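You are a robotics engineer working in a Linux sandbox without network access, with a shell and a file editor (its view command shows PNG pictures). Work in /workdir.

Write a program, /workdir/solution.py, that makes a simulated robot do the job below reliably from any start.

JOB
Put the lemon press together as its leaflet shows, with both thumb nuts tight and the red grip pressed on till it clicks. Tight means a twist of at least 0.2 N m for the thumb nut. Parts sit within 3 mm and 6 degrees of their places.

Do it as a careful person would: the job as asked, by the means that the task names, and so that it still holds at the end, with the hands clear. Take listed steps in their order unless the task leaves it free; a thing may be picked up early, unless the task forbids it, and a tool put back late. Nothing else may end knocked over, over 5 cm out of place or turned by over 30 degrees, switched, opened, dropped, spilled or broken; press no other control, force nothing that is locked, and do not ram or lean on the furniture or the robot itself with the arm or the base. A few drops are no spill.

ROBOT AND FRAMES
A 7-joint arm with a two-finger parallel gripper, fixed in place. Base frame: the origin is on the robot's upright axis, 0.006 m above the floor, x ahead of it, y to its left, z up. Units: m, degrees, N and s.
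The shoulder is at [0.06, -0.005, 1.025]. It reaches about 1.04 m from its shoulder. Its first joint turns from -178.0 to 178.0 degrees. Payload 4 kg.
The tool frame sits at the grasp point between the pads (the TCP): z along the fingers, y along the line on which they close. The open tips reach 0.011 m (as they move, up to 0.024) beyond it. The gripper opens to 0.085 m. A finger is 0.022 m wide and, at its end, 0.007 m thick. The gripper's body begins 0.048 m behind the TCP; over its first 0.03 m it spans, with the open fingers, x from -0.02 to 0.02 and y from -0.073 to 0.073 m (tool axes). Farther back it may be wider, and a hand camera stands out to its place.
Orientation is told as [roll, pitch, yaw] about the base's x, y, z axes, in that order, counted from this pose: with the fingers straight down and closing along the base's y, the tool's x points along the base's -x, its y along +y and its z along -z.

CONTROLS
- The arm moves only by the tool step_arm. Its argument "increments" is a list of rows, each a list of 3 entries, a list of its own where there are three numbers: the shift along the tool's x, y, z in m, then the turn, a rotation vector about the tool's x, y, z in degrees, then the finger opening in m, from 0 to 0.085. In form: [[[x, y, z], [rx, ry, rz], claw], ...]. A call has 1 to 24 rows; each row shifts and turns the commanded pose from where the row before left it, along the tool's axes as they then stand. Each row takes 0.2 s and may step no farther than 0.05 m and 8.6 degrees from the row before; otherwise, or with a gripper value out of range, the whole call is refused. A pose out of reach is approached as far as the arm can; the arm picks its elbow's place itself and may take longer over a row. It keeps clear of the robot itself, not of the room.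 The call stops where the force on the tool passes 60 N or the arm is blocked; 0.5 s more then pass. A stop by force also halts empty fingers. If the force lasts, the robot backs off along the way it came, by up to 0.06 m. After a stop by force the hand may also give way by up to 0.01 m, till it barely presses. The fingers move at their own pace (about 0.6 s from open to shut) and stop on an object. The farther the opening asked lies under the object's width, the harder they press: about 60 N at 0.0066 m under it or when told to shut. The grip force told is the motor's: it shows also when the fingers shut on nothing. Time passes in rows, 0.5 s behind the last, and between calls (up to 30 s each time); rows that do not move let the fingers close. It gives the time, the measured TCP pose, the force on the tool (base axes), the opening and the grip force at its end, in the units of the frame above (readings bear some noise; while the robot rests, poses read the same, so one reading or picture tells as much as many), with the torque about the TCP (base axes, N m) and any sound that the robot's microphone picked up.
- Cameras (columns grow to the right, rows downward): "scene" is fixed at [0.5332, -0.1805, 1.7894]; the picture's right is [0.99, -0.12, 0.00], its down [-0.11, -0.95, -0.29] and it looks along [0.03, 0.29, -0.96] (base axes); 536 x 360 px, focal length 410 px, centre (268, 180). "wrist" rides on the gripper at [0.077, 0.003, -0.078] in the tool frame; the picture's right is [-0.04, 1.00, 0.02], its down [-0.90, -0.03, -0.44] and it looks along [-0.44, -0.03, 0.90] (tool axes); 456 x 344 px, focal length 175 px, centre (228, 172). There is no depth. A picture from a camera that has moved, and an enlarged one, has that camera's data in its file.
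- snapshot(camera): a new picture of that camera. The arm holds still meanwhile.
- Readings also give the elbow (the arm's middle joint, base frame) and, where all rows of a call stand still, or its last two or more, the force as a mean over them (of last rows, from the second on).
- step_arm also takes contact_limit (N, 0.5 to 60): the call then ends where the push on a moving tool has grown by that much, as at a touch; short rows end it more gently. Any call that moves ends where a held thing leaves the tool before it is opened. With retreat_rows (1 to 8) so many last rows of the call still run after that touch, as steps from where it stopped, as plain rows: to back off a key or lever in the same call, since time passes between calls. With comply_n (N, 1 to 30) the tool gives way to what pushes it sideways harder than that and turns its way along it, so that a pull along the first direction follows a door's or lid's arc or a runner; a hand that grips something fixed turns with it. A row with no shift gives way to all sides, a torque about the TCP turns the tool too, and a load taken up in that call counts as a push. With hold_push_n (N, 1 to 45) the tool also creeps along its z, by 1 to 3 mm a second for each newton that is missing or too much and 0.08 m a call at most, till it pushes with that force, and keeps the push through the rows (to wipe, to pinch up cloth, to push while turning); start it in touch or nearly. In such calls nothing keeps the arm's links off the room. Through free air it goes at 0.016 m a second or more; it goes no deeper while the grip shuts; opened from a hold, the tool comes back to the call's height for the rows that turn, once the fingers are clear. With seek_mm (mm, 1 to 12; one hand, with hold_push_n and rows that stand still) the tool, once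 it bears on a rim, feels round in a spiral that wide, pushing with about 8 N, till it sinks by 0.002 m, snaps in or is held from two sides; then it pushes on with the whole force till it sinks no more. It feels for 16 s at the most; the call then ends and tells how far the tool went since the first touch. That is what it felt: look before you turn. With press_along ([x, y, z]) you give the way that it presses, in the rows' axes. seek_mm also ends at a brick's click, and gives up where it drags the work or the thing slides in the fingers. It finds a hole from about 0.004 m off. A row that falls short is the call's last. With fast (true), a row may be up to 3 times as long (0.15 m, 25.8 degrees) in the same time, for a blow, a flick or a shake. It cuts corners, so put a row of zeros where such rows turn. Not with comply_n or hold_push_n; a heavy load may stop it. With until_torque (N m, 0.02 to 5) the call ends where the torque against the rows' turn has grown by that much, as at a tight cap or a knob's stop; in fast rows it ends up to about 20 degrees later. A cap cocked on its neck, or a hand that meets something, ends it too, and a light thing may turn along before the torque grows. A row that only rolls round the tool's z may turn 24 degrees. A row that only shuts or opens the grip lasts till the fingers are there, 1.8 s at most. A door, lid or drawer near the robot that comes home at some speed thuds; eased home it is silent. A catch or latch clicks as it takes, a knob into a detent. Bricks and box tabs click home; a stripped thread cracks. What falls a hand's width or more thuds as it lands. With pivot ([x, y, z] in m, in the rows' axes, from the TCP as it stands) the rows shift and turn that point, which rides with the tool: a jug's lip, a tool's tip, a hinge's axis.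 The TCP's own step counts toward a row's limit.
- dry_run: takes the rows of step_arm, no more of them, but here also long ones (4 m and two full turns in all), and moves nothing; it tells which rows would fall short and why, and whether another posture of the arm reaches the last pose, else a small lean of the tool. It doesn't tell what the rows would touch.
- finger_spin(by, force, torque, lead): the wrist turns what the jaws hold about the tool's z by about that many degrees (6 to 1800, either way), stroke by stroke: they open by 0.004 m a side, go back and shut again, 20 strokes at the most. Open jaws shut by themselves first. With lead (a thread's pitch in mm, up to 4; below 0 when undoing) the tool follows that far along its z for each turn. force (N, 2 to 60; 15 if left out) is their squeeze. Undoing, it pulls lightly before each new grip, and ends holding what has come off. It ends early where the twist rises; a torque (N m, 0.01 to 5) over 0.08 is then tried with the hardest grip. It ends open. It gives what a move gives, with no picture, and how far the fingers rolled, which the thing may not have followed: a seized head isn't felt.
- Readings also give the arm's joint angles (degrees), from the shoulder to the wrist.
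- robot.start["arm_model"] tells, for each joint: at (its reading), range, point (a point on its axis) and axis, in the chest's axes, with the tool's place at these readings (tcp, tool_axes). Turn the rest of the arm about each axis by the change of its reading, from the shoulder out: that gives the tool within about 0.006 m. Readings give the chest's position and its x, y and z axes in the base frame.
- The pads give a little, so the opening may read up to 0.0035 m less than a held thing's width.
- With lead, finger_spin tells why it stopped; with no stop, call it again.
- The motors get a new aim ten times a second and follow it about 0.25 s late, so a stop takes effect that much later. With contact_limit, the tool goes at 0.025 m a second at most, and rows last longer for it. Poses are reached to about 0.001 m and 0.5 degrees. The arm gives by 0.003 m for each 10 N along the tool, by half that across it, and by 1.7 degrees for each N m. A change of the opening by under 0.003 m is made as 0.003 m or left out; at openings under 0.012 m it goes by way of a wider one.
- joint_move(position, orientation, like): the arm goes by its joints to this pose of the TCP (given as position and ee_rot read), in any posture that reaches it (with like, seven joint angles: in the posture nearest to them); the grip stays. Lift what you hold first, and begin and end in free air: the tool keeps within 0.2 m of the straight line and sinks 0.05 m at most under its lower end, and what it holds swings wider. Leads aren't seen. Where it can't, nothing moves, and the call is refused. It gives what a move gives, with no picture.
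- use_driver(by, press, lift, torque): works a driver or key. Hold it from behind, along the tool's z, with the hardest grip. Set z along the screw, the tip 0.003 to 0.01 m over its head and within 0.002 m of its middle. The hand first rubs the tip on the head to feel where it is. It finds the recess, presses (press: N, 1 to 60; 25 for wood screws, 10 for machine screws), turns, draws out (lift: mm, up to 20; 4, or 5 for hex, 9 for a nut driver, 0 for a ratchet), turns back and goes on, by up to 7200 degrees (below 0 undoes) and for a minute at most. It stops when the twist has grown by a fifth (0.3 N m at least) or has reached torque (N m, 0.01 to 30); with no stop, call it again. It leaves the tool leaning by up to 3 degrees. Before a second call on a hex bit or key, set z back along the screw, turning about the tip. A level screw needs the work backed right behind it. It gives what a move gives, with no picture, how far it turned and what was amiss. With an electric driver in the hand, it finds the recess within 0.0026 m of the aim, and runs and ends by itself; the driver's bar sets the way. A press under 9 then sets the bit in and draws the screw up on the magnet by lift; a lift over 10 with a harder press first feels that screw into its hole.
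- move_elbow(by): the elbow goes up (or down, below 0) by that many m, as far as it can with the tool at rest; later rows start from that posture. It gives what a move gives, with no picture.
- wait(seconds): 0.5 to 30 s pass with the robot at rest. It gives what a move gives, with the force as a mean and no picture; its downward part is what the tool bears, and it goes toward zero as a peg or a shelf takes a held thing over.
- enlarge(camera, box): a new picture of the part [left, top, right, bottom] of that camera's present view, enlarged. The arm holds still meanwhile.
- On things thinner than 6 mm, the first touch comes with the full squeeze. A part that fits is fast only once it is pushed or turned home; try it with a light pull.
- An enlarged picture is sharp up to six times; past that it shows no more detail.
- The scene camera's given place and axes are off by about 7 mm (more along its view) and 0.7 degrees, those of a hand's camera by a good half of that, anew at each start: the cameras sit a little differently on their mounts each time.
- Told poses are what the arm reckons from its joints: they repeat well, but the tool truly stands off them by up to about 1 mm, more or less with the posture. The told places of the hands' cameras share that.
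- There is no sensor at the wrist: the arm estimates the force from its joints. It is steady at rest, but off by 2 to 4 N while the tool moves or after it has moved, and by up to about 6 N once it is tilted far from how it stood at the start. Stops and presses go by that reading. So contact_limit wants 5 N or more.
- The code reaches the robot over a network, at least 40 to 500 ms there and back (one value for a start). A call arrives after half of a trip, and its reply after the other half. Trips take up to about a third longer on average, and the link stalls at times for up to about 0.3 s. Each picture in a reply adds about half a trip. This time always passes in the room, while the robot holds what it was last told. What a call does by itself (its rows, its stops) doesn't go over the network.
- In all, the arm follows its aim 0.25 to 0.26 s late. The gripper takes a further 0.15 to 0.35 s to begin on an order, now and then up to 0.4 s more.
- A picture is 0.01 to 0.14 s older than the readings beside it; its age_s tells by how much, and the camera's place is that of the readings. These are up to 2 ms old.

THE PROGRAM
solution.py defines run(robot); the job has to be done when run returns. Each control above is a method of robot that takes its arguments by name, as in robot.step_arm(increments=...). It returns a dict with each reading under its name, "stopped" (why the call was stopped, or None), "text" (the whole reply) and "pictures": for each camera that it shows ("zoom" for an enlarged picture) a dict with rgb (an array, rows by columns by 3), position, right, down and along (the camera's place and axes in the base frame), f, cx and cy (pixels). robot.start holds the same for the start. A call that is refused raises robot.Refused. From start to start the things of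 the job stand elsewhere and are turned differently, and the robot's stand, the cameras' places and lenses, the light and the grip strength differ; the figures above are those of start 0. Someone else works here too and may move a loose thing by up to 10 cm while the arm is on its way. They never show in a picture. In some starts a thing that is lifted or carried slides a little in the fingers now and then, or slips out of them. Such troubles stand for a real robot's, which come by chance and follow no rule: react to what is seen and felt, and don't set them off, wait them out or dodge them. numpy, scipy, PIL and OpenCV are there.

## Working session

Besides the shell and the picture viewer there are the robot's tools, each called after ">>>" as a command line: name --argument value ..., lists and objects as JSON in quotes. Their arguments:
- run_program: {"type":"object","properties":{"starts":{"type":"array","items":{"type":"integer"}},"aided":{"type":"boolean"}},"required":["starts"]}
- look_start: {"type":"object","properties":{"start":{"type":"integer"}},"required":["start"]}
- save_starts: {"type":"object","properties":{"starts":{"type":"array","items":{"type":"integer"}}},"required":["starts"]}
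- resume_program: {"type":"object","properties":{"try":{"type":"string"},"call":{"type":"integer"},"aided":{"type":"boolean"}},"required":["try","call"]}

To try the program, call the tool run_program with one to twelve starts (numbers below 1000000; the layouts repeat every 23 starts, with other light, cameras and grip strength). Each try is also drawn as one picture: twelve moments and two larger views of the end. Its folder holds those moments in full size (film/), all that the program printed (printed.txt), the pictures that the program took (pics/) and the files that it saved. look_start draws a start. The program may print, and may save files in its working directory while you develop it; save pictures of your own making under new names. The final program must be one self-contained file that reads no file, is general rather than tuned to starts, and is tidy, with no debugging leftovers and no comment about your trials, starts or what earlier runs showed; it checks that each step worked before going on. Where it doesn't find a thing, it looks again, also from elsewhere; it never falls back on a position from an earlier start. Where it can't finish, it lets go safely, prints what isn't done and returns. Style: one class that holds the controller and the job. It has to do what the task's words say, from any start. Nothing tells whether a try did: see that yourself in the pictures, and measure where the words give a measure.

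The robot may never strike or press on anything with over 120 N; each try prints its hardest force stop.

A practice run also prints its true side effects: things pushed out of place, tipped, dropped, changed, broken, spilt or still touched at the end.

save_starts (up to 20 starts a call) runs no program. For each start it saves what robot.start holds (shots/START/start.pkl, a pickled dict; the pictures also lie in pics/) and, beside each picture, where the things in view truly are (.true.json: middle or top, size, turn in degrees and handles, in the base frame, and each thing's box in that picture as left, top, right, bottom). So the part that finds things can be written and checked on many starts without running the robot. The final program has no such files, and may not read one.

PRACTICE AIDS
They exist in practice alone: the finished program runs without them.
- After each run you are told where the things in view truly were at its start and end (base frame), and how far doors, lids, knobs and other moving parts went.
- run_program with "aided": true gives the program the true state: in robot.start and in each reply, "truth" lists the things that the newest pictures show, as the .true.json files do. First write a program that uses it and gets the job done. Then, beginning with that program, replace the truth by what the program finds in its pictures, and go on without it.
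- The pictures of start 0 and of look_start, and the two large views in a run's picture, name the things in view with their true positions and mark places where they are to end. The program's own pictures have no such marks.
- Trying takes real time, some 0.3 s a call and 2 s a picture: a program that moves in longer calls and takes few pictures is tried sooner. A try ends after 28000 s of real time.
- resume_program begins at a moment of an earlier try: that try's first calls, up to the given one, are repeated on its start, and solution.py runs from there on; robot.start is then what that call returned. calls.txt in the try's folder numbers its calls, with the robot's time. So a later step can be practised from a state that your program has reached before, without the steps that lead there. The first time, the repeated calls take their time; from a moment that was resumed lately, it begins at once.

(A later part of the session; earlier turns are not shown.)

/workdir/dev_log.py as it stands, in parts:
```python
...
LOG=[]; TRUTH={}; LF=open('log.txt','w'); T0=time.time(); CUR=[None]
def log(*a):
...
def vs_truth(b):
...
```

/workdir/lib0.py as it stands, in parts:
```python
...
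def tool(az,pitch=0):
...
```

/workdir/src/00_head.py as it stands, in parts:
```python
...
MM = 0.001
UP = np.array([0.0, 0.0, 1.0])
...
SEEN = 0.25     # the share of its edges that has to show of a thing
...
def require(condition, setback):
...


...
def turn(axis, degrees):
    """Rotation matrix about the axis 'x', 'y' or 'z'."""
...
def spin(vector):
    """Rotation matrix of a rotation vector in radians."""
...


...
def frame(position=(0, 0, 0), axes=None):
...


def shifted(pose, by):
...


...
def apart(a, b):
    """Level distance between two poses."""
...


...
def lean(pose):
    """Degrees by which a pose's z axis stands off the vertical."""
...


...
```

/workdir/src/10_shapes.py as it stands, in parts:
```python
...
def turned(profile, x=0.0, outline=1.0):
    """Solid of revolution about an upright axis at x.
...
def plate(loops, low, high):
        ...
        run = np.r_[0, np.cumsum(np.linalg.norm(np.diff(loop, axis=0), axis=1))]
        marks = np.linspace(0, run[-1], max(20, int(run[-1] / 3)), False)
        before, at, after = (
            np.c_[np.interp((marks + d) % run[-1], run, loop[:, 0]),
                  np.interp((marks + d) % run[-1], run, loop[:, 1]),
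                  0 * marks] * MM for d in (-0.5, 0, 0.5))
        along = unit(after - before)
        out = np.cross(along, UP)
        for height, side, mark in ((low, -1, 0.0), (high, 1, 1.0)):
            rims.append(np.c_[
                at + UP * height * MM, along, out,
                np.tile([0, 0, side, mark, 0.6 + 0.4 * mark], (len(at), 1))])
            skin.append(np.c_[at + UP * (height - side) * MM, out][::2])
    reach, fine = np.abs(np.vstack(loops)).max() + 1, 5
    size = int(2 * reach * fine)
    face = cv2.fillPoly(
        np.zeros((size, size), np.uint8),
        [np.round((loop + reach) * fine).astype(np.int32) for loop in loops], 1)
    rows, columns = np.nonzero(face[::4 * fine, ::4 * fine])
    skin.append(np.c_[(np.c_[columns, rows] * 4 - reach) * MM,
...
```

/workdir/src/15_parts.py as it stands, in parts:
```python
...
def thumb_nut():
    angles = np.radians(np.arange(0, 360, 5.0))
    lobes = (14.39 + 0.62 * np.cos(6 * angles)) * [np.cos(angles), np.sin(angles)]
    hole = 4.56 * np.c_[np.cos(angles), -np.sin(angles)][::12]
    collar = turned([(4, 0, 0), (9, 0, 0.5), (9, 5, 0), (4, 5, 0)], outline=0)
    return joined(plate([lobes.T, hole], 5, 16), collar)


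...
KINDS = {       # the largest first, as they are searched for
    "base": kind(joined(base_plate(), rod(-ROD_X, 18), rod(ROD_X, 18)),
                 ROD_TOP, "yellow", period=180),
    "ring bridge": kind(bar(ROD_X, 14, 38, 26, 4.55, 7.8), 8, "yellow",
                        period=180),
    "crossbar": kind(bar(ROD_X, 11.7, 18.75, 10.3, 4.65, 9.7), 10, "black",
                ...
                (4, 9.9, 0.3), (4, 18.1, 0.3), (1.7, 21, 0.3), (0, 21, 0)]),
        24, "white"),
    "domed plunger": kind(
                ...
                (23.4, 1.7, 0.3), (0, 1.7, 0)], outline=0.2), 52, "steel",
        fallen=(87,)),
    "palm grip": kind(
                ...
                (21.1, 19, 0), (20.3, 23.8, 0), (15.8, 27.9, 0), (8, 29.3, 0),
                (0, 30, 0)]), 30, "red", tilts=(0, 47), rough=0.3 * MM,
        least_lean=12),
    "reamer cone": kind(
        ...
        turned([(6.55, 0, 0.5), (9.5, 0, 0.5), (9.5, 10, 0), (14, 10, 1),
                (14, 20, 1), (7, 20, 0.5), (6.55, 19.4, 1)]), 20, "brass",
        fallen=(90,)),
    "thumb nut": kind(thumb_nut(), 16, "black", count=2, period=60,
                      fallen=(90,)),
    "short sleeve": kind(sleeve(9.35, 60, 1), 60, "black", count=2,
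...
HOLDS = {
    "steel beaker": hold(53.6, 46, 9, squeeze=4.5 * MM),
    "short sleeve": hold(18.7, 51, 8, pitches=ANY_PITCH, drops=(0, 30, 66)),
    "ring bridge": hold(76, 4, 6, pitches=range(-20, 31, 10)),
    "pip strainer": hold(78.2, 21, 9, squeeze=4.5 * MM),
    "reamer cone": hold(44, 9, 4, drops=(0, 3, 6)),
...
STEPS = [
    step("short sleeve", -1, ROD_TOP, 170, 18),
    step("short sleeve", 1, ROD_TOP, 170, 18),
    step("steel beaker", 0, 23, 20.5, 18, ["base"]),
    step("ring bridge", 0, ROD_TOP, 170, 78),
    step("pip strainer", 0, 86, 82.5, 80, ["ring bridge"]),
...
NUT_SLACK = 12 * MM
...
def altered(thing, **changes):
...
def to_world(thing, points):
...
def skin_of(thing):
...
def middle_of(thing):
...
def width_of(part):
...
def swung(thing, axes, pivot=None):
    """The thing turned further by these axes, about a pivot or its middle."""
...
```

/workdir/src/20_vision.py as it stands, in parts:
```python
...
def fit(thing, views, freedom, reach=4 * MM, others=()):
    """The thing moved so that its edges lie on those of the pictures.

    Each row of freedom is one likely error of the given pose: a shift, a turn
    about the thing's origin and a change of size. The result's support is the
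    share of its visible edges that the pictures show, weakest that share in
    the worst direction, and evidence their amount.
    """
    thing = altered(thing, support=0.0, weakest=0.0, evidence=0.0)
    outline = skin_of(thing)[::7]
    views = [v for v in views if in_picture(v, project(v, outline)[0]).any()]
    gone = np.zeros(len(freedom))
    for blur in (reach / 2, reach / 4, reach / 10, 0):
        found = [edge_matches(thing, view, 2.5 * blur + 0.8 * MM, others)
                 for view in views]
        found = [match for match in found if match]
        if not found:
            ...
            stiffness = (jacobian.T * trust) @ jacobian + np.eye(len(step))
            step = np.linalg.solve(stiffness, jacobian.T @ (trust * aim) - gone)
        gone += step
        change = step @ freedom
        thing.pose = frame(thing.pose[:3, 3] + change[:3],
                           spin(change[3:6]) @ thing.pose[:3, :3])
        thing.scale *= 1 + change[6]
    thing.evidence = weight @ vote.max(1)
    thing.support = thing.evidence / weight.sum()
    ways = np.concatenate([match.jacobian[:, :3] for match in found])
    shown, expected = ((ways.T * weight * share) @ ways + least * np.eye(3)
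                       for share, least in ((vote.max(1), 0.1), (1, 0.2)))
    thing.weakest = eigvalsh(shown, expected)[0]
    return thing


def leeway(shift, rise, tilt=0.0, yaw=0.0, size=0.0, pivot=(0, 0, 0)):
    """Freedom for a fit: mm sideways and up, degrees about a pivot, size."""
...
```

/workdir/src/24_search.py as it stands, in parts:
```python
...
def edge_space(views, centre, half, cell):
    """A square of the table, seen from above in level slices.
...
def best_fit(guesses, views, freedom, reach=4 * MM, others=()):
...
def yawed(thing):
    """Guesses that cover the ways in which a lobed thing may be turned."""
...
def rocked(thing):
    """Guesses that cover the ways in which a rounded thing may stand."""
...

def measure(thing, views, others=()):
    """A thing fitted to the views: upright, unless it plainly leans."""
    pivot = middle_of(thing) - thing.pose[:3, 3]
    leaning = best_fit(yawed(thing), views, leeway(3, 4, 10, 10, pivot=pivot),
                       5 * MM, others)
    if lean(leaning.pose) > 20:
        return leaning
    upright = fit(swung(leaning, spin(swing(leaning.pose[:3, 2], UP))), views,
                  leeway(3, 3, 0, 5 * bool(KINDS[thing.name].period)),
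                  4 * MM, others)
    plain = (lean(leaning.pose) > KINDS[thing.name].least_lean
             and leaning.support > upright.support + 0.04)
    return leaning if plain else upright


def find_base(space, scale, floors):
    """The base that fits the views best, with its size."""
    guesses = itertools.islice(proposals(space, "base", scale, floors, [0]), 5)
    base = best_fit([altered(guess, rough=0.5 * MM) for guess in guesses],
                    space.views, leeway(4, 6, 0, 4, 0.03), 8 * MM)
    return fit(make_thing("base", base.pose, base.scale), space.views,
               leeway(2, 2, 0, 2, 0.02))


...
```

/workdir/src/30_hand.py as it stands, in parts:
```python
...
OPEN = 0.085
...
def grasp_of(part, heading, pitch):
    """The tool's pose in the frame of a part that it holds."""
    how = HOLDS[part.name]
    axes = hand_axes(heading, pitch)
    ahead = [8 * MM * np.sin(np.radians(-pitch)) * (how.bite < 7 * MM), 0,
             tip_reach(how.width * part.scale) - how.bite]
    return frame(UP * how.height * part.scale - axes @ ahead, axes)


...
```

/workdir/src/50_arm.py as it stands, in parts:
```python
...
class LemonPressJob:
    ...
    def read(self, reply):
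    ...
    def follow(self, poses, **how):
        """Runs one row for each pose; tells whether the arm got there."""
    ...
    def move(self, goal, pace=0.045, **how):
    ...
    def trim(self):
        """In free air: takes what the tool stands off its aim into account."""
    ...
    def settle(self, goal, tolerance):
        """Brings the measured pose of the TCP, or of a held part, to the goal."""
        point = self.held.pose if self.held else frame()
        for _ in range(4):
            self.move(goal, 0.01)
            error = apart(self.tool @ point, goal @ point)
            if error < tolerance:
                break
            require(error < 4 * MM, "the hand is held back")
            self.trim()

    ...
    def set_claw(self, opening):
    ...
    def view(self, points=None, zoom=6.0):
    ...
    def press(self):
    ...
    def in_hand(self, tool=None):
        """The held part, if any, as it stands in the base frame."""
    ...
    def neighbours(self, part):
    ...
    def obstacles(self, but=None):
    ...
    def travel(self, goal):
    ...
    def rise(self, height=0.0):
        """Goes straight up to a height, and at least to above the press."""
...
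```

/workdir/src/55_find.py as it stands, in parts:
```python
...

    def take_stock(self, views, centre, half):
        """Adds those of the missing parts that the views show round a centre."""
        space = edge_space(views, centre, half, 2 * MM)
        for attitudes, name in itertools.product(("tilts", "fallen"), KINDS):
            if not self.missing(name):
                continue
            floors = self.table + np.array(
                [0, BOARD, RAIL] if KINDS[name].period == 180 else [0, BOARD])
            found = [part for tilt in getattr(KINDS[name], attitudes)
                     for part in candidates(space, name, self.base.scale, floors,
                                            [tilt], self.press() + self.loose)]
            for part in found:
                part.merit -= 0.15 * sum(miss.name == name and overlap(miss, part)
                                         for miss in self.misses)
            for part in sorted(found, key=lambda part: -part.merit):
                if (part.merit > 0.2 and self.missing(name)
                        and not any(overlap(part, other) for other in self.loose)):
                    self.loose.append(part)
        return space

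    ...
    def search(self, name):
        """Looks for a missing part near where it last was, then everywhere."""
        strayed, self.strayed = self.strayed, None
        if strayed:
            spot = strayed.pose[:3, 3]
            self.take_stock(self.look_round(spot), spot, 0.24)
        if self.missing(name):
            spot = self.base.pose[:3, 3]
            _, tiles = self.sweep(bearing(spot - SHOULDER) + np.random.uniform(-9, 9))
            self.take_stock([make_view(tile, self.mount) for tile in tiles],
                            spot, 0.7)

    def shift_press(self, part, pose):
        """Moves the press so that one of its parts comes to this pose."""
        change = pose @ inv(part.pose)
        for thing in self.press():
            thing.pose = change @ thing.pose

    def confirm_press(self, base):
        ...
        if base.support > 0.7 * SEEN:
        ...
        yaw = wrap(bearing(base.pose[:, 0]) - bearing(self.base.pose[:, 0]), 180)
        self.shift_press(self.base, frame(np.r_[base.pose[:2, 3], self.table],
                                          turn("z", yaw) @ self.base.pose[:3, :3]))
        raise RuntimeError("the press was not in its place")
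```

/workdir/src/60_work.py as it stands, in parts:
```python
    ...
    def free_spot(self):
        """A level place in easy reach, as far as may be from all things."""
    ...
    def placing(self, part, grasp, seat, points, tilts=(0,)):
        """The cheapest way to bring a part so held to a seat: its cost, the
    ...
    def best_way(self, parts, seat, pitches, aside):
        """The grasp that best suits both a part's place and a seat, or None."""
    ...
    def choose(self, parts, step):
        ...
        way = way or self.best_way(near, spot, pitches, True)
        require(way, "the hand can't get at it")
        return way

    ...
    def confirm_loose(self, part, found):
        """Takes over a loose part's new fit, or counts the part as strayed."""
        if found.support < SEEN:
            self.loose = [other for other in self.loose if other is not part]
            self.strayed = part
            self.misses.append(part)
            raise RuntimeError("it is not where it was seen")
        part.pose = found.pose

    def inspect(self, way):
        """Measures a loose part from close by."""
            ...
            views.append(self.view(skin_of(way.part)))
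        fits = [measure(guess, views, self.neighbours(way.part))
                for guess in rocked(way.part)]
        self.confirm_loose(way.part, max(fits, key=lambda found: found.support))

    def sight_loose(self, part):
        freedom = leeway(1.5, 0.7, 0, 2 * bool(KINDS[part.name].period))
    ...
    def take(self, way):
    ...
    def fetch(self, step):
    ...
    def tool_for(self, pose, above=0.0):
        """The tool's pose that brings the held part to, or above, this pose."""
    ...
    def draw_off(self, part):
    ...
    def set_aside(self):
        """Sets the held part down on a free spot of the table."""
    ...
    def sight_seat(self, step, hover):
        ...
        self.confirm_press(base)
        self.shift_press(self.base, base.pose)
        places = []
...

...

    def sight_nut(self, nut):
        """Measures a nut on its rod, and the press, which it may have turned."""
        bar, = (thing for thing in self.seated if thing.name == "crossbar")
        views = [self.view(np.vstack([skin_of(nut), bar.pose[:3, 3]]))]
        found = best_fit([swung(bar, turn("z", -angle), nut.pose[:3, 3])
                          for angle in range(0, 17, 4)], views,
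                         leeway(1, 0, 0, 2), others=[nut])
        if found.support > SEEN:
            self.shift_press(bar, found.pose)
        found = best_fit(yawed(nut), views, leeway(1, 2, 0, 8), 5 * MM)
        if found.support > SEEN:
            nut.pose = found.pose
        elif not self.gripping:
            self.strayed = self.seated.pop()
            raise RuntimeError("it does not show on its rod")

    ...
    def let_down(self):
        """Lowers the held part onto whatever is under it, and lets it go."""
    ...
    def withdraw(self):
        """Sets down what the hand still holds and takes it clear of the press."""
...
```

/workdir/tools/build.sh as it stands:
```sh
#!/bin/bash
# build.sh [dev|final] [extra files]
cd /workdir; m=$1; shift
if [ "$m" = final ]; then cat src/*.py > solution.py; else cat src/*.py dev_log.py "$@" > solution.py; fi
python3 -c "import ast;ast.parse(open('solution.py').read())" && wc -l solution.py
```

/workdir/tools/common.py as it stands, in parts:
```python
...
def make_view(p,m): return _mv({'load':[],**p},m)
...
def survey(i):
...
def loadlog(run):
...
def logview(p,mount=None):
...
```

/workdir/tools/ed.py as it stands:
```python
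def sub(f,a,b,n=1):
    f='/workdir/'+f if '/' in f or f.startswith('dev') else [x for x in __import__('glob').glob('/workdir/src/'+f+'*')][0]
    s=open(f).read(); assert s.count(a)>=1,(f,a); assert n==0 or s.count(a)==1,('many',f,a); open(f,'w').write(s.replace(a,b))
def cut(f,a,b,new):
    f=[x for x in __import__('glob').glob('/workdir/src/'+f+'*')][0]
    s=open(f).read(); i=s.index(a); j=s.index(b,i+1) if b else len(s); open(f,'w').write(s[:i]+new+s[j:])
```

View /workdir/pics/m.png

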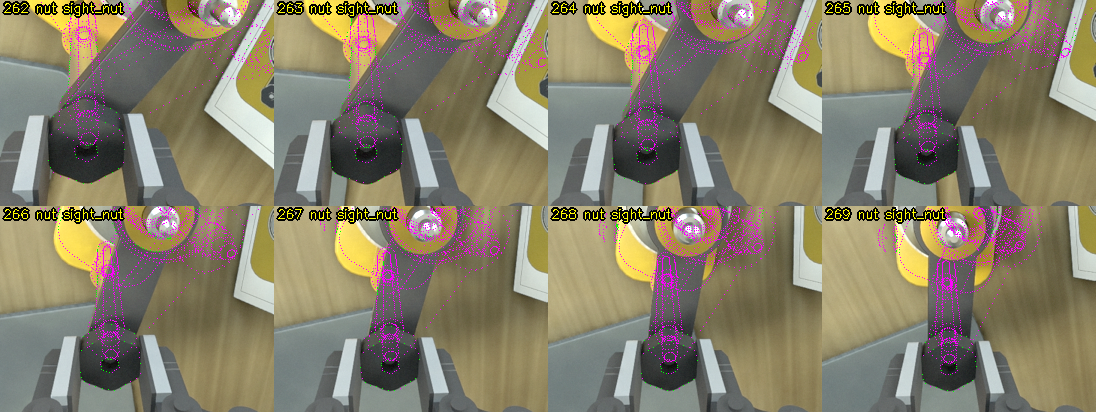

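```bash
cd /workdir && cp -r src /tmp/src_024 && sed -n 40,113p src/00_head.py | grep -n -A4 "def apart\|def lean\|def swing" ; python3 - <<'E'
exec(open('tools/ed.py').read())
# (a) press tracking by the base
cut('60','    def sight_nut(self, nut):','        found = best_fit(yawed(nut)','''    def sight_nut(self, nut):
        """Measures the press, which a nut may have turned, and then the nut."""
        pivot = nut.pose[:3, 3]
        base = best_fit(
            [swung(self.base, turn("z", -angle), pivot) for angle in range(0, 17, 4)],
            [self.view(skin_of(self.base))],
            leeway(0.7, 0, 0, 2, pivot=pivot - self.base.pose[:3, 3]),
            others=self.seated)
        if base.support < SEEN:
            self.set_claw(width_of(nut) + NUT_SLACK)
            self.draw_off(nut)
            self.find_press()
        self.shift_press(base.pose)
        views = [self.view(skin_of(nut))]
''')
sub('60','self.shift_press(self.base, base.pose)','self.shift_press(base.pose)')
cut('55','    def shift_press(self, part, pose):','        spot = self.base.pose[:3, 3]\n        space = edge_space(self.look_round','''    def lose(self, part):
        """Counts a loose part as strayed, and its place as doubtful."""
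        self.loose = [other for other in self.loose if other is not part]
        self.strayed = part
        self.misses.append(part)

    def shift_press(self, pose):
        """Moves the press so that its base comes to this pose."""
        change = pose @ inv(self.base.pose)
        for thing in self.press():
            thing.pose = change @ thing.pose

    def confirm_press(self, base):
        if base.support < 0.7 * SEEN:
            self.find_press()

    def find_press(self):
        """Finds the press anew, which sets the step back."""
''')
sub('55','''        self.shift_press(self.base, frame(np.r_[base.pose[:2, 3], self.table],
                                          turn("z", yaw) @ self.base.pose[:3, :3]))''','''        self.shift_press(frame(np.r_[base.pose[:2, 3], self.table],
                               turn("z", yaw) @ self.base.pose[:3, :3]))''')
sub('60','''            self.loose = [other for other in self.loose if other is not part]
            self.strayed = part
            self.misses.append(part)
''','''            self.lose(part)
''')
# (c)
sub('60','''        require(way, "the hand can't get at it")
''','''        if not way:
            self.lose(parts[0])
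            raise RuntimeError("the hand can't get at it")
''')
# (b)
sub('50','''            error = apart(self.tool @ point, goal @ point)
            if error < tolerance:
                break
            require(error < 4 * MM, "the hand is held back")
            self.trim()''','''            error = ((self.tool - goal) @ point)[:3, 3]
            require(np.linalg.norm(error) < 4 * MM, "the hand is held back")
            if np.hypot(*error[:2]) < tolerance:
                break
            self.trim()''')
# thresholds
sub('55','def take_stock(self, views, centre, half):','def take_stock(self, views, centre, half, least=0.2):')
sub('55','part.merit > 0.2 and','part.merit > least and')
sub('55','''            self.take_stock([make_view(tile, self.mount) for tile in tiles],
                            spot, 0.7)''','''            views = [make_view(tile, self.mount) for tile in tiles]
            for least in (0.2, 0.08):
                self.take_stock(views, spot, 0.7, least)''')
# (d) flips
sub('15','''        24, "white"),''','''        24, "white", fallen=(180,)),''')
sub('15','fallen=(87,)','fallen=(87, 180)')
sub('15','''tilts=(0, 47), rough=0.3 * MM,
        least_lean=12),''','''tilts=(0, 47), fallen=(90, 180),
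        rough=0.3 * MM, least_lean=12),''')
sub('15','''"brass",
        fallen=(90,)),''','''"brass",
        fallen=(90, 180)),''')
sub('15','''period=60,
                      fallen=(90,)),''','''period=60,
                      fallen=(90, 180)),''')
sub('30','8 * MM * np.sin(np.radians(-pitch))','5.2 * MM * np.sin(np.radians(-2 * pitch))')
sub('24','''def measure(thing, views, others=()):''','''def overturned(thing):
    """Guesses that have a thing the other way up, with much the same outline."""
    if 180 not in KINDS[thing.name].fallen:
        return []
    return [swung(thing, spin(np.pi * thing.pose[:3, 0]), to_world(thing, UP * height))
            for height in (KINDS[thing.name].height / 2, HOLDS[thing.name].height)]


def measure(thing, views, others=()):''')
E
cat > tools/t_flip.py <<'E'
exec(open('/workdir/tools/common.py').read())
import time
for run in sys.argv[1:]:
    L=loadlog(run); out=[]
    idx=[i for i,p in enumerate(L) if p['tag'].endswith('inspect')][::2]
    for i in idx:
        V=[logview(L[i]),logview(L[i+1])]
        mid=np.mean([v.tool[:3,3] for v in V],0); t=min(V[0].loose,key=lambda t:np.linalg.norm((middle_of(t)-mid)[:2]))
        if 180 not in KINDS[t.name].fallen: continue
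        oth=[o for o in V[0].loose+V[0].press if o is not t and apart(o.pose,t.pose)<.2]
        a=max((measure(g,V,oth) for g in rocked(t)),key=lambda f:f.support)
        b=max((measure(g,V,oth) for g in overturned(a)),key=lambda f:f.support)
        q=min(L[i]['truth'][t.name],key=lambda q:np.linalg.norm(middle_of(t)-q['centre']))
        print(run,i,f"{t.name.split()[-1]:9s} true {q['tilt']:3d} | {lean(a.pose):3.0f} {a.support:.2f} {a.weakest:.2f} {a.evidence:3.0f} | {lean(b.pose):3.0f} {b.support:.2f} {b.weakest:.2f} {b.evidence:3.0f}")
E
(python3 tools/t_flip.py 024_29 024_32 024_33 024_34 > /tmp/a.txt 2>&1 & python3 tools/t_flip.py 024_46 024_47 024_49 024_50 > /tmp/b.txt 2>&1; wait); cat /tmp/a.txt /tmp/b.txt | sort -k3,3 | cut -c5-
```

```text
27:def swing(a, b):
28-    """Rotation vector of the shortest turn of direction a onto b."""
29-    axis = np.cross(a, b)
30-    size = np.linalg.norm(axis)
31-    if size < 1e-9:
--
56:def apart(a, b):
57-    """Level distance between two poses."""
58-    return np.linalg.norm((a - b)[:2, 3])
59-
60-
--
66:def lean(pose):
67-    """Degrees by which a pose's z axis stands off the vertical."""
68-    return np.degrees(np.arccos(np.clip(pose[2, 2], -1, 1)))
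69-
70-
29 75 beaker    true   0 |   0 0.51 0.48 145 | 177 0.51 0.29  40
29 84 beaker    true   0 |   3 0.55 0.48 159 | 176 0.44 0.24  34
32 75 beaker    true   0 |   0 0.56 0.45 159 | 178 0.46 0.28  36
33 79 beaker    true   0 |   0 0.65 0.61 186 | 178 0.42 0.26  32
34 86 beaker    true   0 |   0 0.72 0.67 204 | 176 0.46 0.32  35
46 75 beaker    true   0 |   0 0.73 0.66 208 | 175 0.51 0.32  40
47 75 beaker    true   0 |   0 0.76 0.67 215 | 177 0.48 0.31  37
49 75 beaker    true   0 |   0 0.65 0.59 183 | 176 0.51 0.31  39
50 75 beaker    true   0 |   0 0.74 0.68 210 | 178 0.49 0.32  37
29 560 bush      true   0 |   0 0.55 0.54  68 | 175 0.38 0.35  44
33 195 bush      true   0 |   0 0.74 0.70 140 | 179 0.47 0.43  88
34 211 bush      true   0 |   0 0.69 0.66 107 | 180 0.51 0.47  74
46 202 bush      true   0 |   0 0.71 0.68  57 | 179 0.66 0.58  57
47 199 bush      true   0 |   0 0.70 0.65 135 | 179 0.49 0.43  99
49 263 bush      true   0 |   0 0.69 0.66 134 | 179 0.52 0.46 104
50 196 bush      true   0 |   0 0.74 0.70 140 | 179 0.48 0.45  91
29 732 grip      true   0 |   0 0.60 0.56  57 | 179 0.60 0.55  57
33 350 grip      true   0 |   0 0.83 0.79  88 | 179 0.85 0.81  90
34 382 grip      true   0 |   0 0.81 0.77  73 | 178 0.76 0.68  67
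46 412 grip      true   0 |   0 0.80 0.73  74 | 179 0.73 0.62  67
49 421 grip      true   0 |   0 0.80 0.75  73 | 178 0.79 0.76  72
50 507 grip      true   0 |   0 0.85 0.79  89 | 179 0.82 0.75  88
29 576 nut       true   0 |   0 0.22 0.16  25 | 176 0.15 0.09  10
29 584 nut       true   0 |   3 0.56 0.47  66 | 178 0.35 0.32  24
29 655 nut       true   0 |   3 0.57 0.52  65 | 178 0.36 0.33  25
33 211 nut       true   0 |   0 0.81 0.79  91 | 179 0.58 0.54  40
33 283 nut       true   0 |   0 0.68 0.63  77 | 179 0.46 0.36  31
34 227 nut       true   0 |   0 0.69 0.68  79 | 179 0.48 0.46  34
34 302 nut       true   0 |   0 0.73 0.69  83 | 179 0.57 0.54  39
46 218 nut       true   0 |   0 0.68 0.63  78 | 179 0.52 0.48  35
46 316 nut       true   0 |   0 0.72 0.70  83 | 179 0.57 0.53  37
47 215 nut       true   0 |   0 0.78 0.76  90 | 179 0.59 0.56  39
47 319 nut       true   0 |  92 0.23 0.11   3 |  90 0.14 0.10   2
47 327 nut       true  25 |  99 0.73 0.38  27 |  81 0.46 0.33  11
47 330 nut       true  25 | 100 0.61 0.29  43 |  80 0.41 0.21  11
47 333 nut       true  25 | 101 0.52 0.32  29 |  80 0.43 0.27  11
47 336 nut       true  25 | 103 0.06 0.03   6 |  74 0.06 0.03   3
47 344 nut       true  25 |  26 0.69 0.67  82 | 153 0.41 0.39  32
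47 349 nut       true   0 |   0 0.80 0.78  91 | 179 0.60 0.55  41
47 360 nut       true 180 |   0 0.55 0.50  63 | 176 0.56 0.47  40
49 279 nut       true   0 |   0 0.74 0.73  84 | 179 0.54 0.50  36
49 351 nut       true   0 |   0 0.75 0.73  85 | 179 0.55 0.50  36
50 212 nut       true   0 |   0 0.76 0.75  87 | 180 0.56 0.54  39
50 424 nut       true   0 |   0 0.69 0.64  80 | 178 0.44 0.40  33
50 429 nut       true   0 |   0 0.81 0.80  94 | 179 0.59 0.56  40
29 114 strainer  true   0 |   0 0.53 0.47 241 | 175 0.32 0.23 125
32 105 strainer  true   0 |   0 0.67 0.63 236 | 173 0.37 0.34 127
32 110 strainer  true   0 |   1 0.75 0.71 343 | 178 0.39 0.27 153
33 109 strainer  true   0 |   0 0.58 0.50 266 | 175 0.28 0.23 111
34 116 strainer  true   0 |   0 0.70 0.62 321 | 178 0.38 0.27 149
34 125 strainer  true   0 |   0 0.73 0.68 338 | 175 0.37 0.34 145
46 105 strainer  true   0 |   0 0.77 0.73 353 | 177 0.36 0.27 144
47 105 strainer  true   0 |   0 0.76 0.71 349 | 178 0.38 0.27 150
49 105 strainer  true   0 |   0 0.65 0.60 300 | 178 0.33 0.27 130
50 105 strainer  true   0 |   0 0.78 0.73 359 | 172 0.28 0.23 110
```

```bash
cd /workdir && python3 - <<'E'
exec(open('tools/ed.py').read())
sub('10','((low, -1, 0.0), (high, 1, 1.0))','((low, -1, 0.6), (high, 1, 1.0))')
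sub('10','[0, 0, side, mark, 0.6 + 0.4 * mark]','[0, 0, side, mark, mark]')
sub('15','''    collar = turned([(4, 0, 0), (9, 0, 0.5), (9, 5, 0), (4, 5, 0)], outline=0)
''','''    collar = turned([(5.4, 0, 0.7), (9, 0, 0.5), (9, 5, 0.3), (4.1, 5, 0),
                     (4.1, 1.2, 1)], outline=0.3)
''')
sub('20','''    the worst direction, and evidence their amount.
    """
    thing = altered(thing, support=0.0, weakest=0.0, evidence=0.0)''','''    the worst direction, evidence their amount, and odds that amount less what
    the other edges tell against it.
    """
    thing = altered(thing, support=0.0, weakest=0.0, evidence=0.0, odds=0.0)''')
sub('20','''    thing.support = thing.evidence / weight.sum()
''','''    thing.support = thing.evidence / weight.sum()
    thing.odds = thing.evidence - 0.45 * weight.sum()
''')
sub('60','''        fits = [measure(guess, views, self.neighbours(way.part))
                for guess in rocked(way.part)]
        self.confirm_loose(way.part, max(fits, key=lambda found: found.support))
''','''        self.confirm_loose(way.part,
                           attitude_of(way.part, views, self.neighbours(way.part)))
''')
sub('24','''def find_base(space''','''def attitude_of(thing, views, others):
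    """A thing measured in that one of its attitudes which the views show."""
    best = max((measure(guess, views, others) for guess in rocked(thing)),
               key=lambda found: found.support)
    fits = [best] + [measure(guess, views, others) for guess in overturned(best)]
    return max(fits, key=lambda found: (found.support > SEEN,
                                        found.odds + 2 * found.pose[2, 2]))


def find_base(space''')
E
sed -i 's/{a.evidence:3.0f} |/{a.evidence:3.0f} {a.odds:4.0f} |/; s/{b.evidence:3.0f}")/{b.evidence:3.0f} {b.odds:4.0f}")/' tools/t_flip.py; python3 tools/t_flip.py 024_46 024_47 | cut -c5-
cat > dev_drop.py <<'E'
def true_of(t):
    return min(TRUTH[t.name],key=lambda q:np.linalg.norm(middle_of(t)-q['centre']))
_att=attitude_of
def attitude_of(t,views,others):
    f=_att(t,views,others); q=true_of(f)
    log(f'  attitude {f.name} p{len(LOG)-2} lean {lean(f.pose):.0f} sup {f.support:.2f} odds {f.odds:.0f}',vs_truth(f))
    if abs(lean(f.pose)-q['tilt'])>120 and overturned(f) and np.linalg.norm(middle_of(f)-q['centre'])<.02:
        f=max((measure(g,views,others) for g in overturned(f)),key=lambda g:g.odds); log('!!!!! FLIPMISS',f.support,f.odds)
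    return f
def recover(j,st):
    j.balked=[]
    for _ in range(11):
        try:
            if j.held and j.held.aside: j.set_aside()
            elif j.held:
                log('!!!!! RECOVERED',st.name,vs_truth(j.in_hand()[0])); j.set_aside(); return
            else: j.fetch(st)
        except RuntimeError as e:
            log('!!!!!',st.name,e)
            if not j.held: j.rise()
    log('!!!!! GAVE UP',st.name)
    if j.held: j.let_down()
    j.strayed=None
def drop(j,st,tilt,height):
    global resting_tilts
    parts=[p for p in j.loose if p.name==st.name]; keep=resting_tilts; resting_tilts=lambda p:(tilt,-tilt)
    spot=shifted(j.free_spot(),UP*height); j.balked=[]
    try:
        way=j.best_way(parts,spot,range(-180,180,10),True)
        if not way: log('!!!!! nodrop',st.name); return False
        j.claw=way.opening; j.inspect(way); way=j.best_way([way.part],spot,range(-180,180,10),True)
        if not way: log('!!!!! nodrop2',st.name); return False
        j.take(way)
        c,twist,_=j.placing(j.held,inv(j.held.pose),spot,j.obstacles(),j.held.tilts)
        if twist is not None: j.travel(j.tool_for(spot@twist))
        part,=j.in_hand(); j.held=None; j.set_claw(OPEN); j.follow([j.aim]*3); j.move(j.aim@frame(-UP*.04),.02); j.rise(); j.strayed=part
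        j.hide=[p for p in j.loose if p.name==st.name]
    except RuntimeError as e:
        log('!!!!! dropfail',e); j.hide=[]
        if not j.held: j.rise()
    finally: resting_tilts=keep
    return True
def main(j):
    j.survey(); inner=j.choose
    j.choose=lambda parts,st: inner([p for p in parts if not any(p is h for h in j.hide)] or parts,st)
    k=int(j.base.pose[0,3]*1e5)%2
    for name,tilt,h in [('thumb nut',125,.04),('guide bush',125,.04),('palm grip',125,.04)]+[[('reamer cone',110,.03),('pip strainer',120,.03),('long sleeve',70,.02)],[('steel beaker',100,.02),('domed plunger',80,.02),('crossbar',30,.05)]][k]:
        st=next(s for s in STEPS if s.name==name); j.tag=name.split()[-1]; log('=====',name)
        if drop(j,st,tilt,h): recover(j,st)
    j.withdraw()
E
bash tools/build.sh dev dev_drop.py
```

```text
46 75 beaker    true   0 |   0 0.73 0.66 208   80 | 175 0.51 0.32  40    5
46 105 strainer  true   0 |   0 0.77 0.73 353  147 | 177 0.36 0.27 144  -34
46 202 bush      true   0 |   0 0.71 0.68  57   21 | 179 0.66 0.58  57   19
46 218 nut       true   0 |   0 0.66 0.61  78   24 | 178 0.29 0.26  56  -32
46 316 nut       true   0 |   0 0.69 0.69  85   30 | 178 0.33 0.30  63  -24
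46 412 grip      true   0 |   0 0.80 0.73  74   32 | 179 0.73 0.62  67   26
47 75 beaker    true   0 |   0 0.76 0.67 215   87 | 177 0.48 0.31  37    2
47 105 strainer  true   0 |   0 0.76 0.71 349  142 | 178 0.38 0.27 150  -27
47 199 bush      true   0 |   0 0.70 0.65 135   48 | 179 0.49 0.43  99    8
47 215 nut       true   0 |   0 0.74 0.72  92   36 | 179 0.36 0.33  69  -17
47 319 nut       true   0 |  93 0.15 0.05   3   -6 |  88 0.11 0.05   2   -7
47 327 nut       true  25 |  99 0.69 0.07  27    9 |  81 0.45 0.06  15    0
47 330 nut       true  25 | 100 0.59 0.07  43   10 |  80 0.44 0.04  25   -0
47 333 nut       true  25 | 102 0.49 0.07  28    2 |  78 0.39 0.06  18   -3
47 336 nut       true  25 |  99 0.06 0.03   6  -38 |  78 0.06 0.04   6  -43
47 344 nut       true  25 |  26 0.61 0.59  86   22 | 153 0.35 0.32  69  -20
47 349 nut       true   0 |   0 0.76 0.74  94   38 | 178 0.35 0.32  67  -20
47 360 nut       true 180 |   0 0.51 0.46  63    8 | 180 0.55 0.51 101   18
2248 solution.py
```

>>> run_program --starts '[69,71,73,75,77,79]' --aided true

```text
start 69: the program ran to its end; ended at 1136 s after 763 calls; force stops 1, the hardest at 61 N; side effects: press bar was dropped, not set down; picture: runs/025_start69/film.png
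truly, at the start (base frame, m): lemon press base middle [0.612, 0.175, 0.827], turned 93.0 degrees; steel beaker middle [0.684, -0.071, 0.77], turned -67.0 degrees; short sleeve middle [0.206, 0.314, 0.763], turned 92.0 degrees; short sleeve middle [0.499, 0.335, 0.763], turned 41.0 degrees; ring bridge middle [0.277, 0.37, 0.757], turned 26.0 degrees; pip strainer middle [0.764, -0.189, 0.757], turned 22.0 degrees; reamer cone middle [0.764, -0.03, 0.763], turned 10.0 degrees; domed plunger middle [0.857, 0.009, 0.803], turned -60.0 degrees; long sleeve middle [0.397, 0.311, 0.785], turned 164.0 degrees; long sleeve middle [0.466, 0.361, 0.785], turned -30.0 degrees; crossbar middle [0.253, 0.448, 0.758], turned -145.0 degrees; guide bush middle [0.909, 0.091, 0.743], turned 138.0 degrees; thumb nut middle [0.486, 0.555, 0.742], turned -22.0 degrees; thumb nut middle [0.489, 0.426, 0.753], turned 97.0 degrees; palm grip middle [0.842, -0.163, 0.759], turned -77.0 degrees; peg board middle [0.354, 0.405, 0.747], turned -55.0 degrees
truly, at the end (base frame, m): lemon press base middle [0.612, 0.175, 0.827], turned 93.0 degrees; steel beaker middle [0.367, 0.183, 0.759], turned 45.0 degrees; short sleeve middle [0.206, 0.314, 0.763], turned 92.0 degrees; short sleeve middle [0.499, 0.335, 0.763], turned 41.0 degrees; ring bridge middle [0.277, 0.37, 0.757], turned 26.0 degrees; pip strainer middle [0.764, -0.189, 0.757], turned 22.0 degrees; reamer cone middle [0.764, -0.03, 0.763], turned 10.0 degrees; domed plunger middle [0.422, 0.125, 0.792], turned -76.0 degrees; long sleeve middle [0.397, 0.311, 0.785], turned 164.0 degrees; long sleeve middle [0.466, 0.361, 0.785], turned -30.0 degrees; crossbar middle [0.62, -0.052, 0.75], turned 152.0 degrees; guide bush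 middle [0.909, 0.091, 0.743], turned 138.0 degrees; thumb nut middle [0.486, 0.555, 0.742], turned -22.0 degrees; thumb nut middle [0.489, 0.426, 0.753], turned 97.0 degrees; palm grip middle [0.842, -0.163, 0.759], turned -77.0 degrees; peg board middle [0.354, 0.405, 0.747], turned -55.0 degrees

start 71: the program ran to its end; ended at 1117 s after 821 calls; force stops 0; side effects: none; picture: runs/025_start71/film.png
truly, at the start (base frame, m): lemon press base middle [0.586, 0.112, 0.829], turned -106.0 degrees; steel beaker middle [0.651, -0.085, 0.774], turned 61.0 degrees; short sleeve middle [0.282, 0.279, 0.777], turned -57.0 degrees; short sleeve middle [0.487, 0.31, 0.766], turned -131.0 degrees; ring bridge middle [0.292, 0.377, 0.76], turned -162.0 degrees; pip strainer middle [0.694, -0.174, 0.761], turned 131.0 degrees; reamer cone middle [0.781, -0.085, 0.767], turned 139.0 degrees; domed plunger middle [0.837, 0.011, 0.807], turned -163.0 degrees; long sleeve middle [0.387, 0.321, 0.788], turned -33.0 degrees; long sleeve middle [0.438, 0.374, 0.788], turned -136.0 degrees; crossbar middle [0.26, 0.436, 0.761], turned 23.0 degrees; guide bush middle [0.417, 0.537, 0.758], turned -127.0 degrees; thumb nut middle [0.722, 0.065, 0.757], turned -147.0 degrees; thumb nut middle [0.554, 0.442, 0.744], turned 112.0 degrees; palm grip middle [0.911, -0.148, 0.754], turned 70.0 degrees; peg board middle [0.357, 0.387, 0.75], turned -52.0 degrees
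truly, at the end (base frame, m):

start 73: the program ran to its end; ended at 844 s after 635 calls; force stops 1, the hardest at 60 N; side effects: none; picture: runs/025_start73/film.png
truly, at the start (base frame, m): lemon press base middle [0.5, 0.227, 0.828], turned 50.0 degrees; steel beaker middle [0.58, -0.007, 0.773], turned -72.0 degrees; short sleeve middle [0.356, 0.387, 0.764], turned 80.0 degrees; short sleeve middle [0.382, 0.448, 0.776], turned -22.0 degrees; ring bridge middle [0.19, 0.48, 0.758], turned -136.0 degrees; pip strainer middle [0.676, -0.108, 0.759], turned 30.0 degrees; reamer cone middle [0.784, -0.061, 0.759], turned -47.0 degrees; domed plunger middle [0.799, 0.133, 0.805], turned -117.0 degrees; long sleeve middle [0.321, 0.403, 0.787], turned 178.0 degrees; long sleeve middle [0.288, 0.388, 0.787], turned 83.0 degrees; crossbar middle [0.165, 0.546, 0.759], turned 42.0 degrees; guide bush middle [0.373, 0.502, 0.757], turned 90.0 degrees; thumb nut middle [0.326, 0.626, 0.755], turned -121.0 degrees; thumb nut middle [0.759, 0.179, 0.755], turned 135.0 degrees; palm grip middle [0.708, 0.058, 0.762], turned 18.0 degrees; peg board middle [0.26, 0.496, 0.749], turned -56.0 degrees
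truly, at the end (base frame, m): lemon press base middle [0.5, 0.227, 0.828], turned 50.0 degrees; steel beaker middle [0.67, 0.168, 0.773], turned -82.0 degrees; short sleeve middle [0.356, 0.387, 0.764], turned 80.0 degrees; short sleeve middle [0.382, 0.448, 0.776], turned -22.0 degrees; ring bridge middle [0.19, 0.48, 0.758], turned -136.0 degrees; pip strainer middle [0.676, -0.108, 0.759], turned 30.0 degrees; reamer cone middle [0.784, -0.061, 0.759], turned -47.0 degrees; domed plunger middle [0.35, 0.287, 0.793], turned 1.0 degrees; long sleeve middle [0.321, 0.404, 0.787], turned 178.0 degrees; long sleeve middle [0.288, 0.388, 0.787], turned 83.0 degrees; crossbar middle [0.48, 0.447, 0.747], turned 2.0 degrees; guide bush middle [0.373, 0.502, 0.757], turned 90.0 degrees; thumb nut middle [0.326, 0.626, 0.755], turned -121.0 degrees; thumb nut middle [0.579, 0.074, 0.755], turned -121.0 degrees; palm grip middle [0.708, 0.058, 0.762], turned 18.0 degrees

start 75: the program ran to its end; ended at 464 s after 417 calls; force stops 0; side effects: none; picture: runs/025_start75/film.png
truly, at the start (base frame, m): lemon press base middle [0.659, 0.137, 0.833], turned -170.0 degrees; steel beaker middle [0.664, -0.17, 0.776], turned -175.0 degrees; short sleeve middle [0.402, 0.49, 0.769], turned 69.0 degrees; short sleeve middle [0.461, 0.244, 0.781], turned 23.0 degrees; ring bridge middle [0.359, 0.287, 0.763], turned 41.0 degrees; pip strainer middle [0.75, -0.297, 0.763], turned 134.0 degrees; reamer cone middle [0.753, -0.096, 0.769], turned -88.0 degrees; domed plunger middle [0.951, -0.05, 0.799], turned 129.0 degrees; long sleeve middle [0.415, 0.197, 0.792], turned 112.0 degrees; long sleeve middle [0.502, 0.294, 0.792], turned -79.0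 degrees; crossbar middle [0.304, 0.367, 0.764], turned -164.0 degrees; guide bush middle [0.889, 0.002, 0.749], turned -5.0 degrees; thumb nut middle [0.47, 0.412, 0.759], turned -81.0 degrees; thumb nut middle [0.558, 0.462, 0.747], turned 42.0 degrees; palm grip middle [0.801, -0.127, 0.766], turned -34.0 degrees; peg board middle [0.399, 0.32, 0.753], turned -57.0 degrees
truly, at the end (base frame, m): lemon press base middle [0.659, 0.137, 0.833], turned -170.0 degrees; steel beaker middle [0.664, -0.17, 0.776], turned -175.0 degrees; short sleeve middle [0.402, 0.49, 0.769], turned 69.0 degrees; short sleeve middle [0.46, 0.243, 0.781], turned 23.0 degrees; ring bridge middle [0.357, 0.286, 0.763], turned 41.0 degrees; pip strainer middle [0.75, -0.297, 0.763], turned 134.0 degrees; reamer cone middle [0.753, -0.096, 0.769], turned -88.0 degrees; domed plunger middle [0.951, -0.05, 0.799], turned 129.0 degrees; long sleeve middle [0.414, 0.196, 0.792], turned 112.0 degrees; long sleeve middle [0.584, -0.081, 0.747], turned 151.0 degrees; crossbar middle [0.303, 0.366, 0.764], turned -163.0 degrees; guide bush middle [0.889, 0.002, 0.749], turned -5.0 degrees; thumb nut middle [0.468, 0.411, 0.759], turned -81.0 degrees; thumb nut middle [0.641, -0.016, 0.747], turned -130.0 degrees; palm grip middle [0.801, -0.127, 0.766], turned -34.0 degrees; peg board middle [0.397, 0.318, 0.753], turned -57.0 degrees

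start 77: the program ran to its end; ended at 169 s after 121 calls; force stops 0; side effects: none; picture: runs/025_start77/film.png
truly, at the start (base frame, m): lemon press base middle [0.546, 0.296, 0.84], turned 34.0 degrees; steel beaker middle [0.635, 0.004, 0.784], turned -51.0 degrees; short sleeve middle [0.246, 0.256, 0.776], turned -40.0 degrees; short sleeve middle [0.204, 0.303, 0.787], turned 143.0 degrees; ring bridge middle [0.236, 0.435, 0.77], turned -149.0 degrees; pip strainer middle [0.687, -0.168, 0.77], turned 154.0 degrees; reamer cone middle [0.666, 0.064, 0.777], turned -150.0 degrees; domed plunger middle [0.842, 0.035, 0.817], turned -51.0 degrees; long sleeve middle [0.309, 0.362, 0.798], turned 24.0 degrees; long sleeve middle [0.368, 0.369, 0.798], turned 0.0 degrees; crossbar middle [0.168, 0.49, 0.771], turned -159.0 degrees; guide bush middle [0.762, 0.161, 0.756], turned 22.0 degrees; thumb nut middle [0.471, 0.521, 0.754], turned -40.0 degrees; thumb nut middle [0.44, 0.575, 0.754], turned 99.0 degrees; palm grip middle [0.747, -0.099, 0.773], turned 112.0 degrees; peg board middle [0.289, 0.441, 0.76], turned -60.0 degrees
truly, at the end (base frame, m): lemon press base middle [0.546, 0.296, 0.84], turned 34.0 degrees; steel beaker middle [0.635, 0.004, 0.784], turned -51.0 degrees; short sleeve middle [0.246, 0.256, 0.776], turned -40.0 degrees; short sleeve middle [0.204, 0.303, 0.787], turned 143.0 degrees; ring bridge middle [0.236, 0.435, 0.77], turned -149.0 degrees; pip strainer middle [0.687, -0.168, 0.77], turned 154.0 degrees; reamer cone middle [0.666, 0.064, 0.777], turned -150.0 degrees; domed plunger middle [0.842, 0.035, 0.817], turned -51.0 degrees; long sleeve middle [0.455, 0.066, 0.786], turned 82.0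 degrees; long sleeve middle [0.368, 0.369, 0.798], turned 0.0 degrees; crossbar middle [0.168, 0.49, 0.771], turned -159.0 degrees; guide bush middle [0.762, 0.161, 0.756], turned 22.0 degrees; thumb nut middle [0.471, 0.521, 0.754], turned -40.0 degrees; thumb nut middle [0.44, 0.575, 0.754], turned 99.0 degrees; palm grip middle [0.747, -0.099, 0.773], turned 112.0 degrees; peg board middle [0.289, 0.441, 0.76], turned -60.0 degrees

start 79: the program ran to its end; ended at 523 s after 350 calls; force stops 0; side effects: none; picture: runs/025_start79/film.png
truly, at the start (base frame, m): lemon press base middle [0.544, -0.207, 0.839], turned -71.0 degrees; steel beaker middle [0.328, -0.524, 0.785], turned 136.0 degrees; short sleeve middle [0.421, 0.047, 0.787], turned -63.0 degrees; short sleeve middle [0.456, 0.018, 0.787], turned 49.0 degrees; ring bridge middle [0.415, 0.142, 0.77], turned -7.0 degrees; pip strainer middle [0.345, -0.634, 0.771], turned 98.0 degrees; reamer cone middle [0.443, -0.582, 0.778], turned 14.0 degrees; domed plunger middle [0.559, -0.513, 0.817], turned -46.0 degrees; long sleeve middle [0.407, 0.001, 0.798], turned -150.0 degrees; long sleeve middle [0.507, 0.019, 0.798], turned -90.0 degrees; crossbar middle [0.435, 0.218, 0.771], turned -14.0 degrees; guide bush middle [0.594, 0.022, 0.768], turned -65.0 degrees; thumb nut middle [0.61, 0.17, 0.766], turned 29.0 degrees; thumb nut middle [0.581, -0.439, 0.767], turned -176.0 degrees; palm grip middle [0.479, -0.438, 0.774], turned -90.0 degrees; peg board middle [0.475, 0.103, 0.76], turned -102.0 degrees
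truly, at the end (base frame, m):
```

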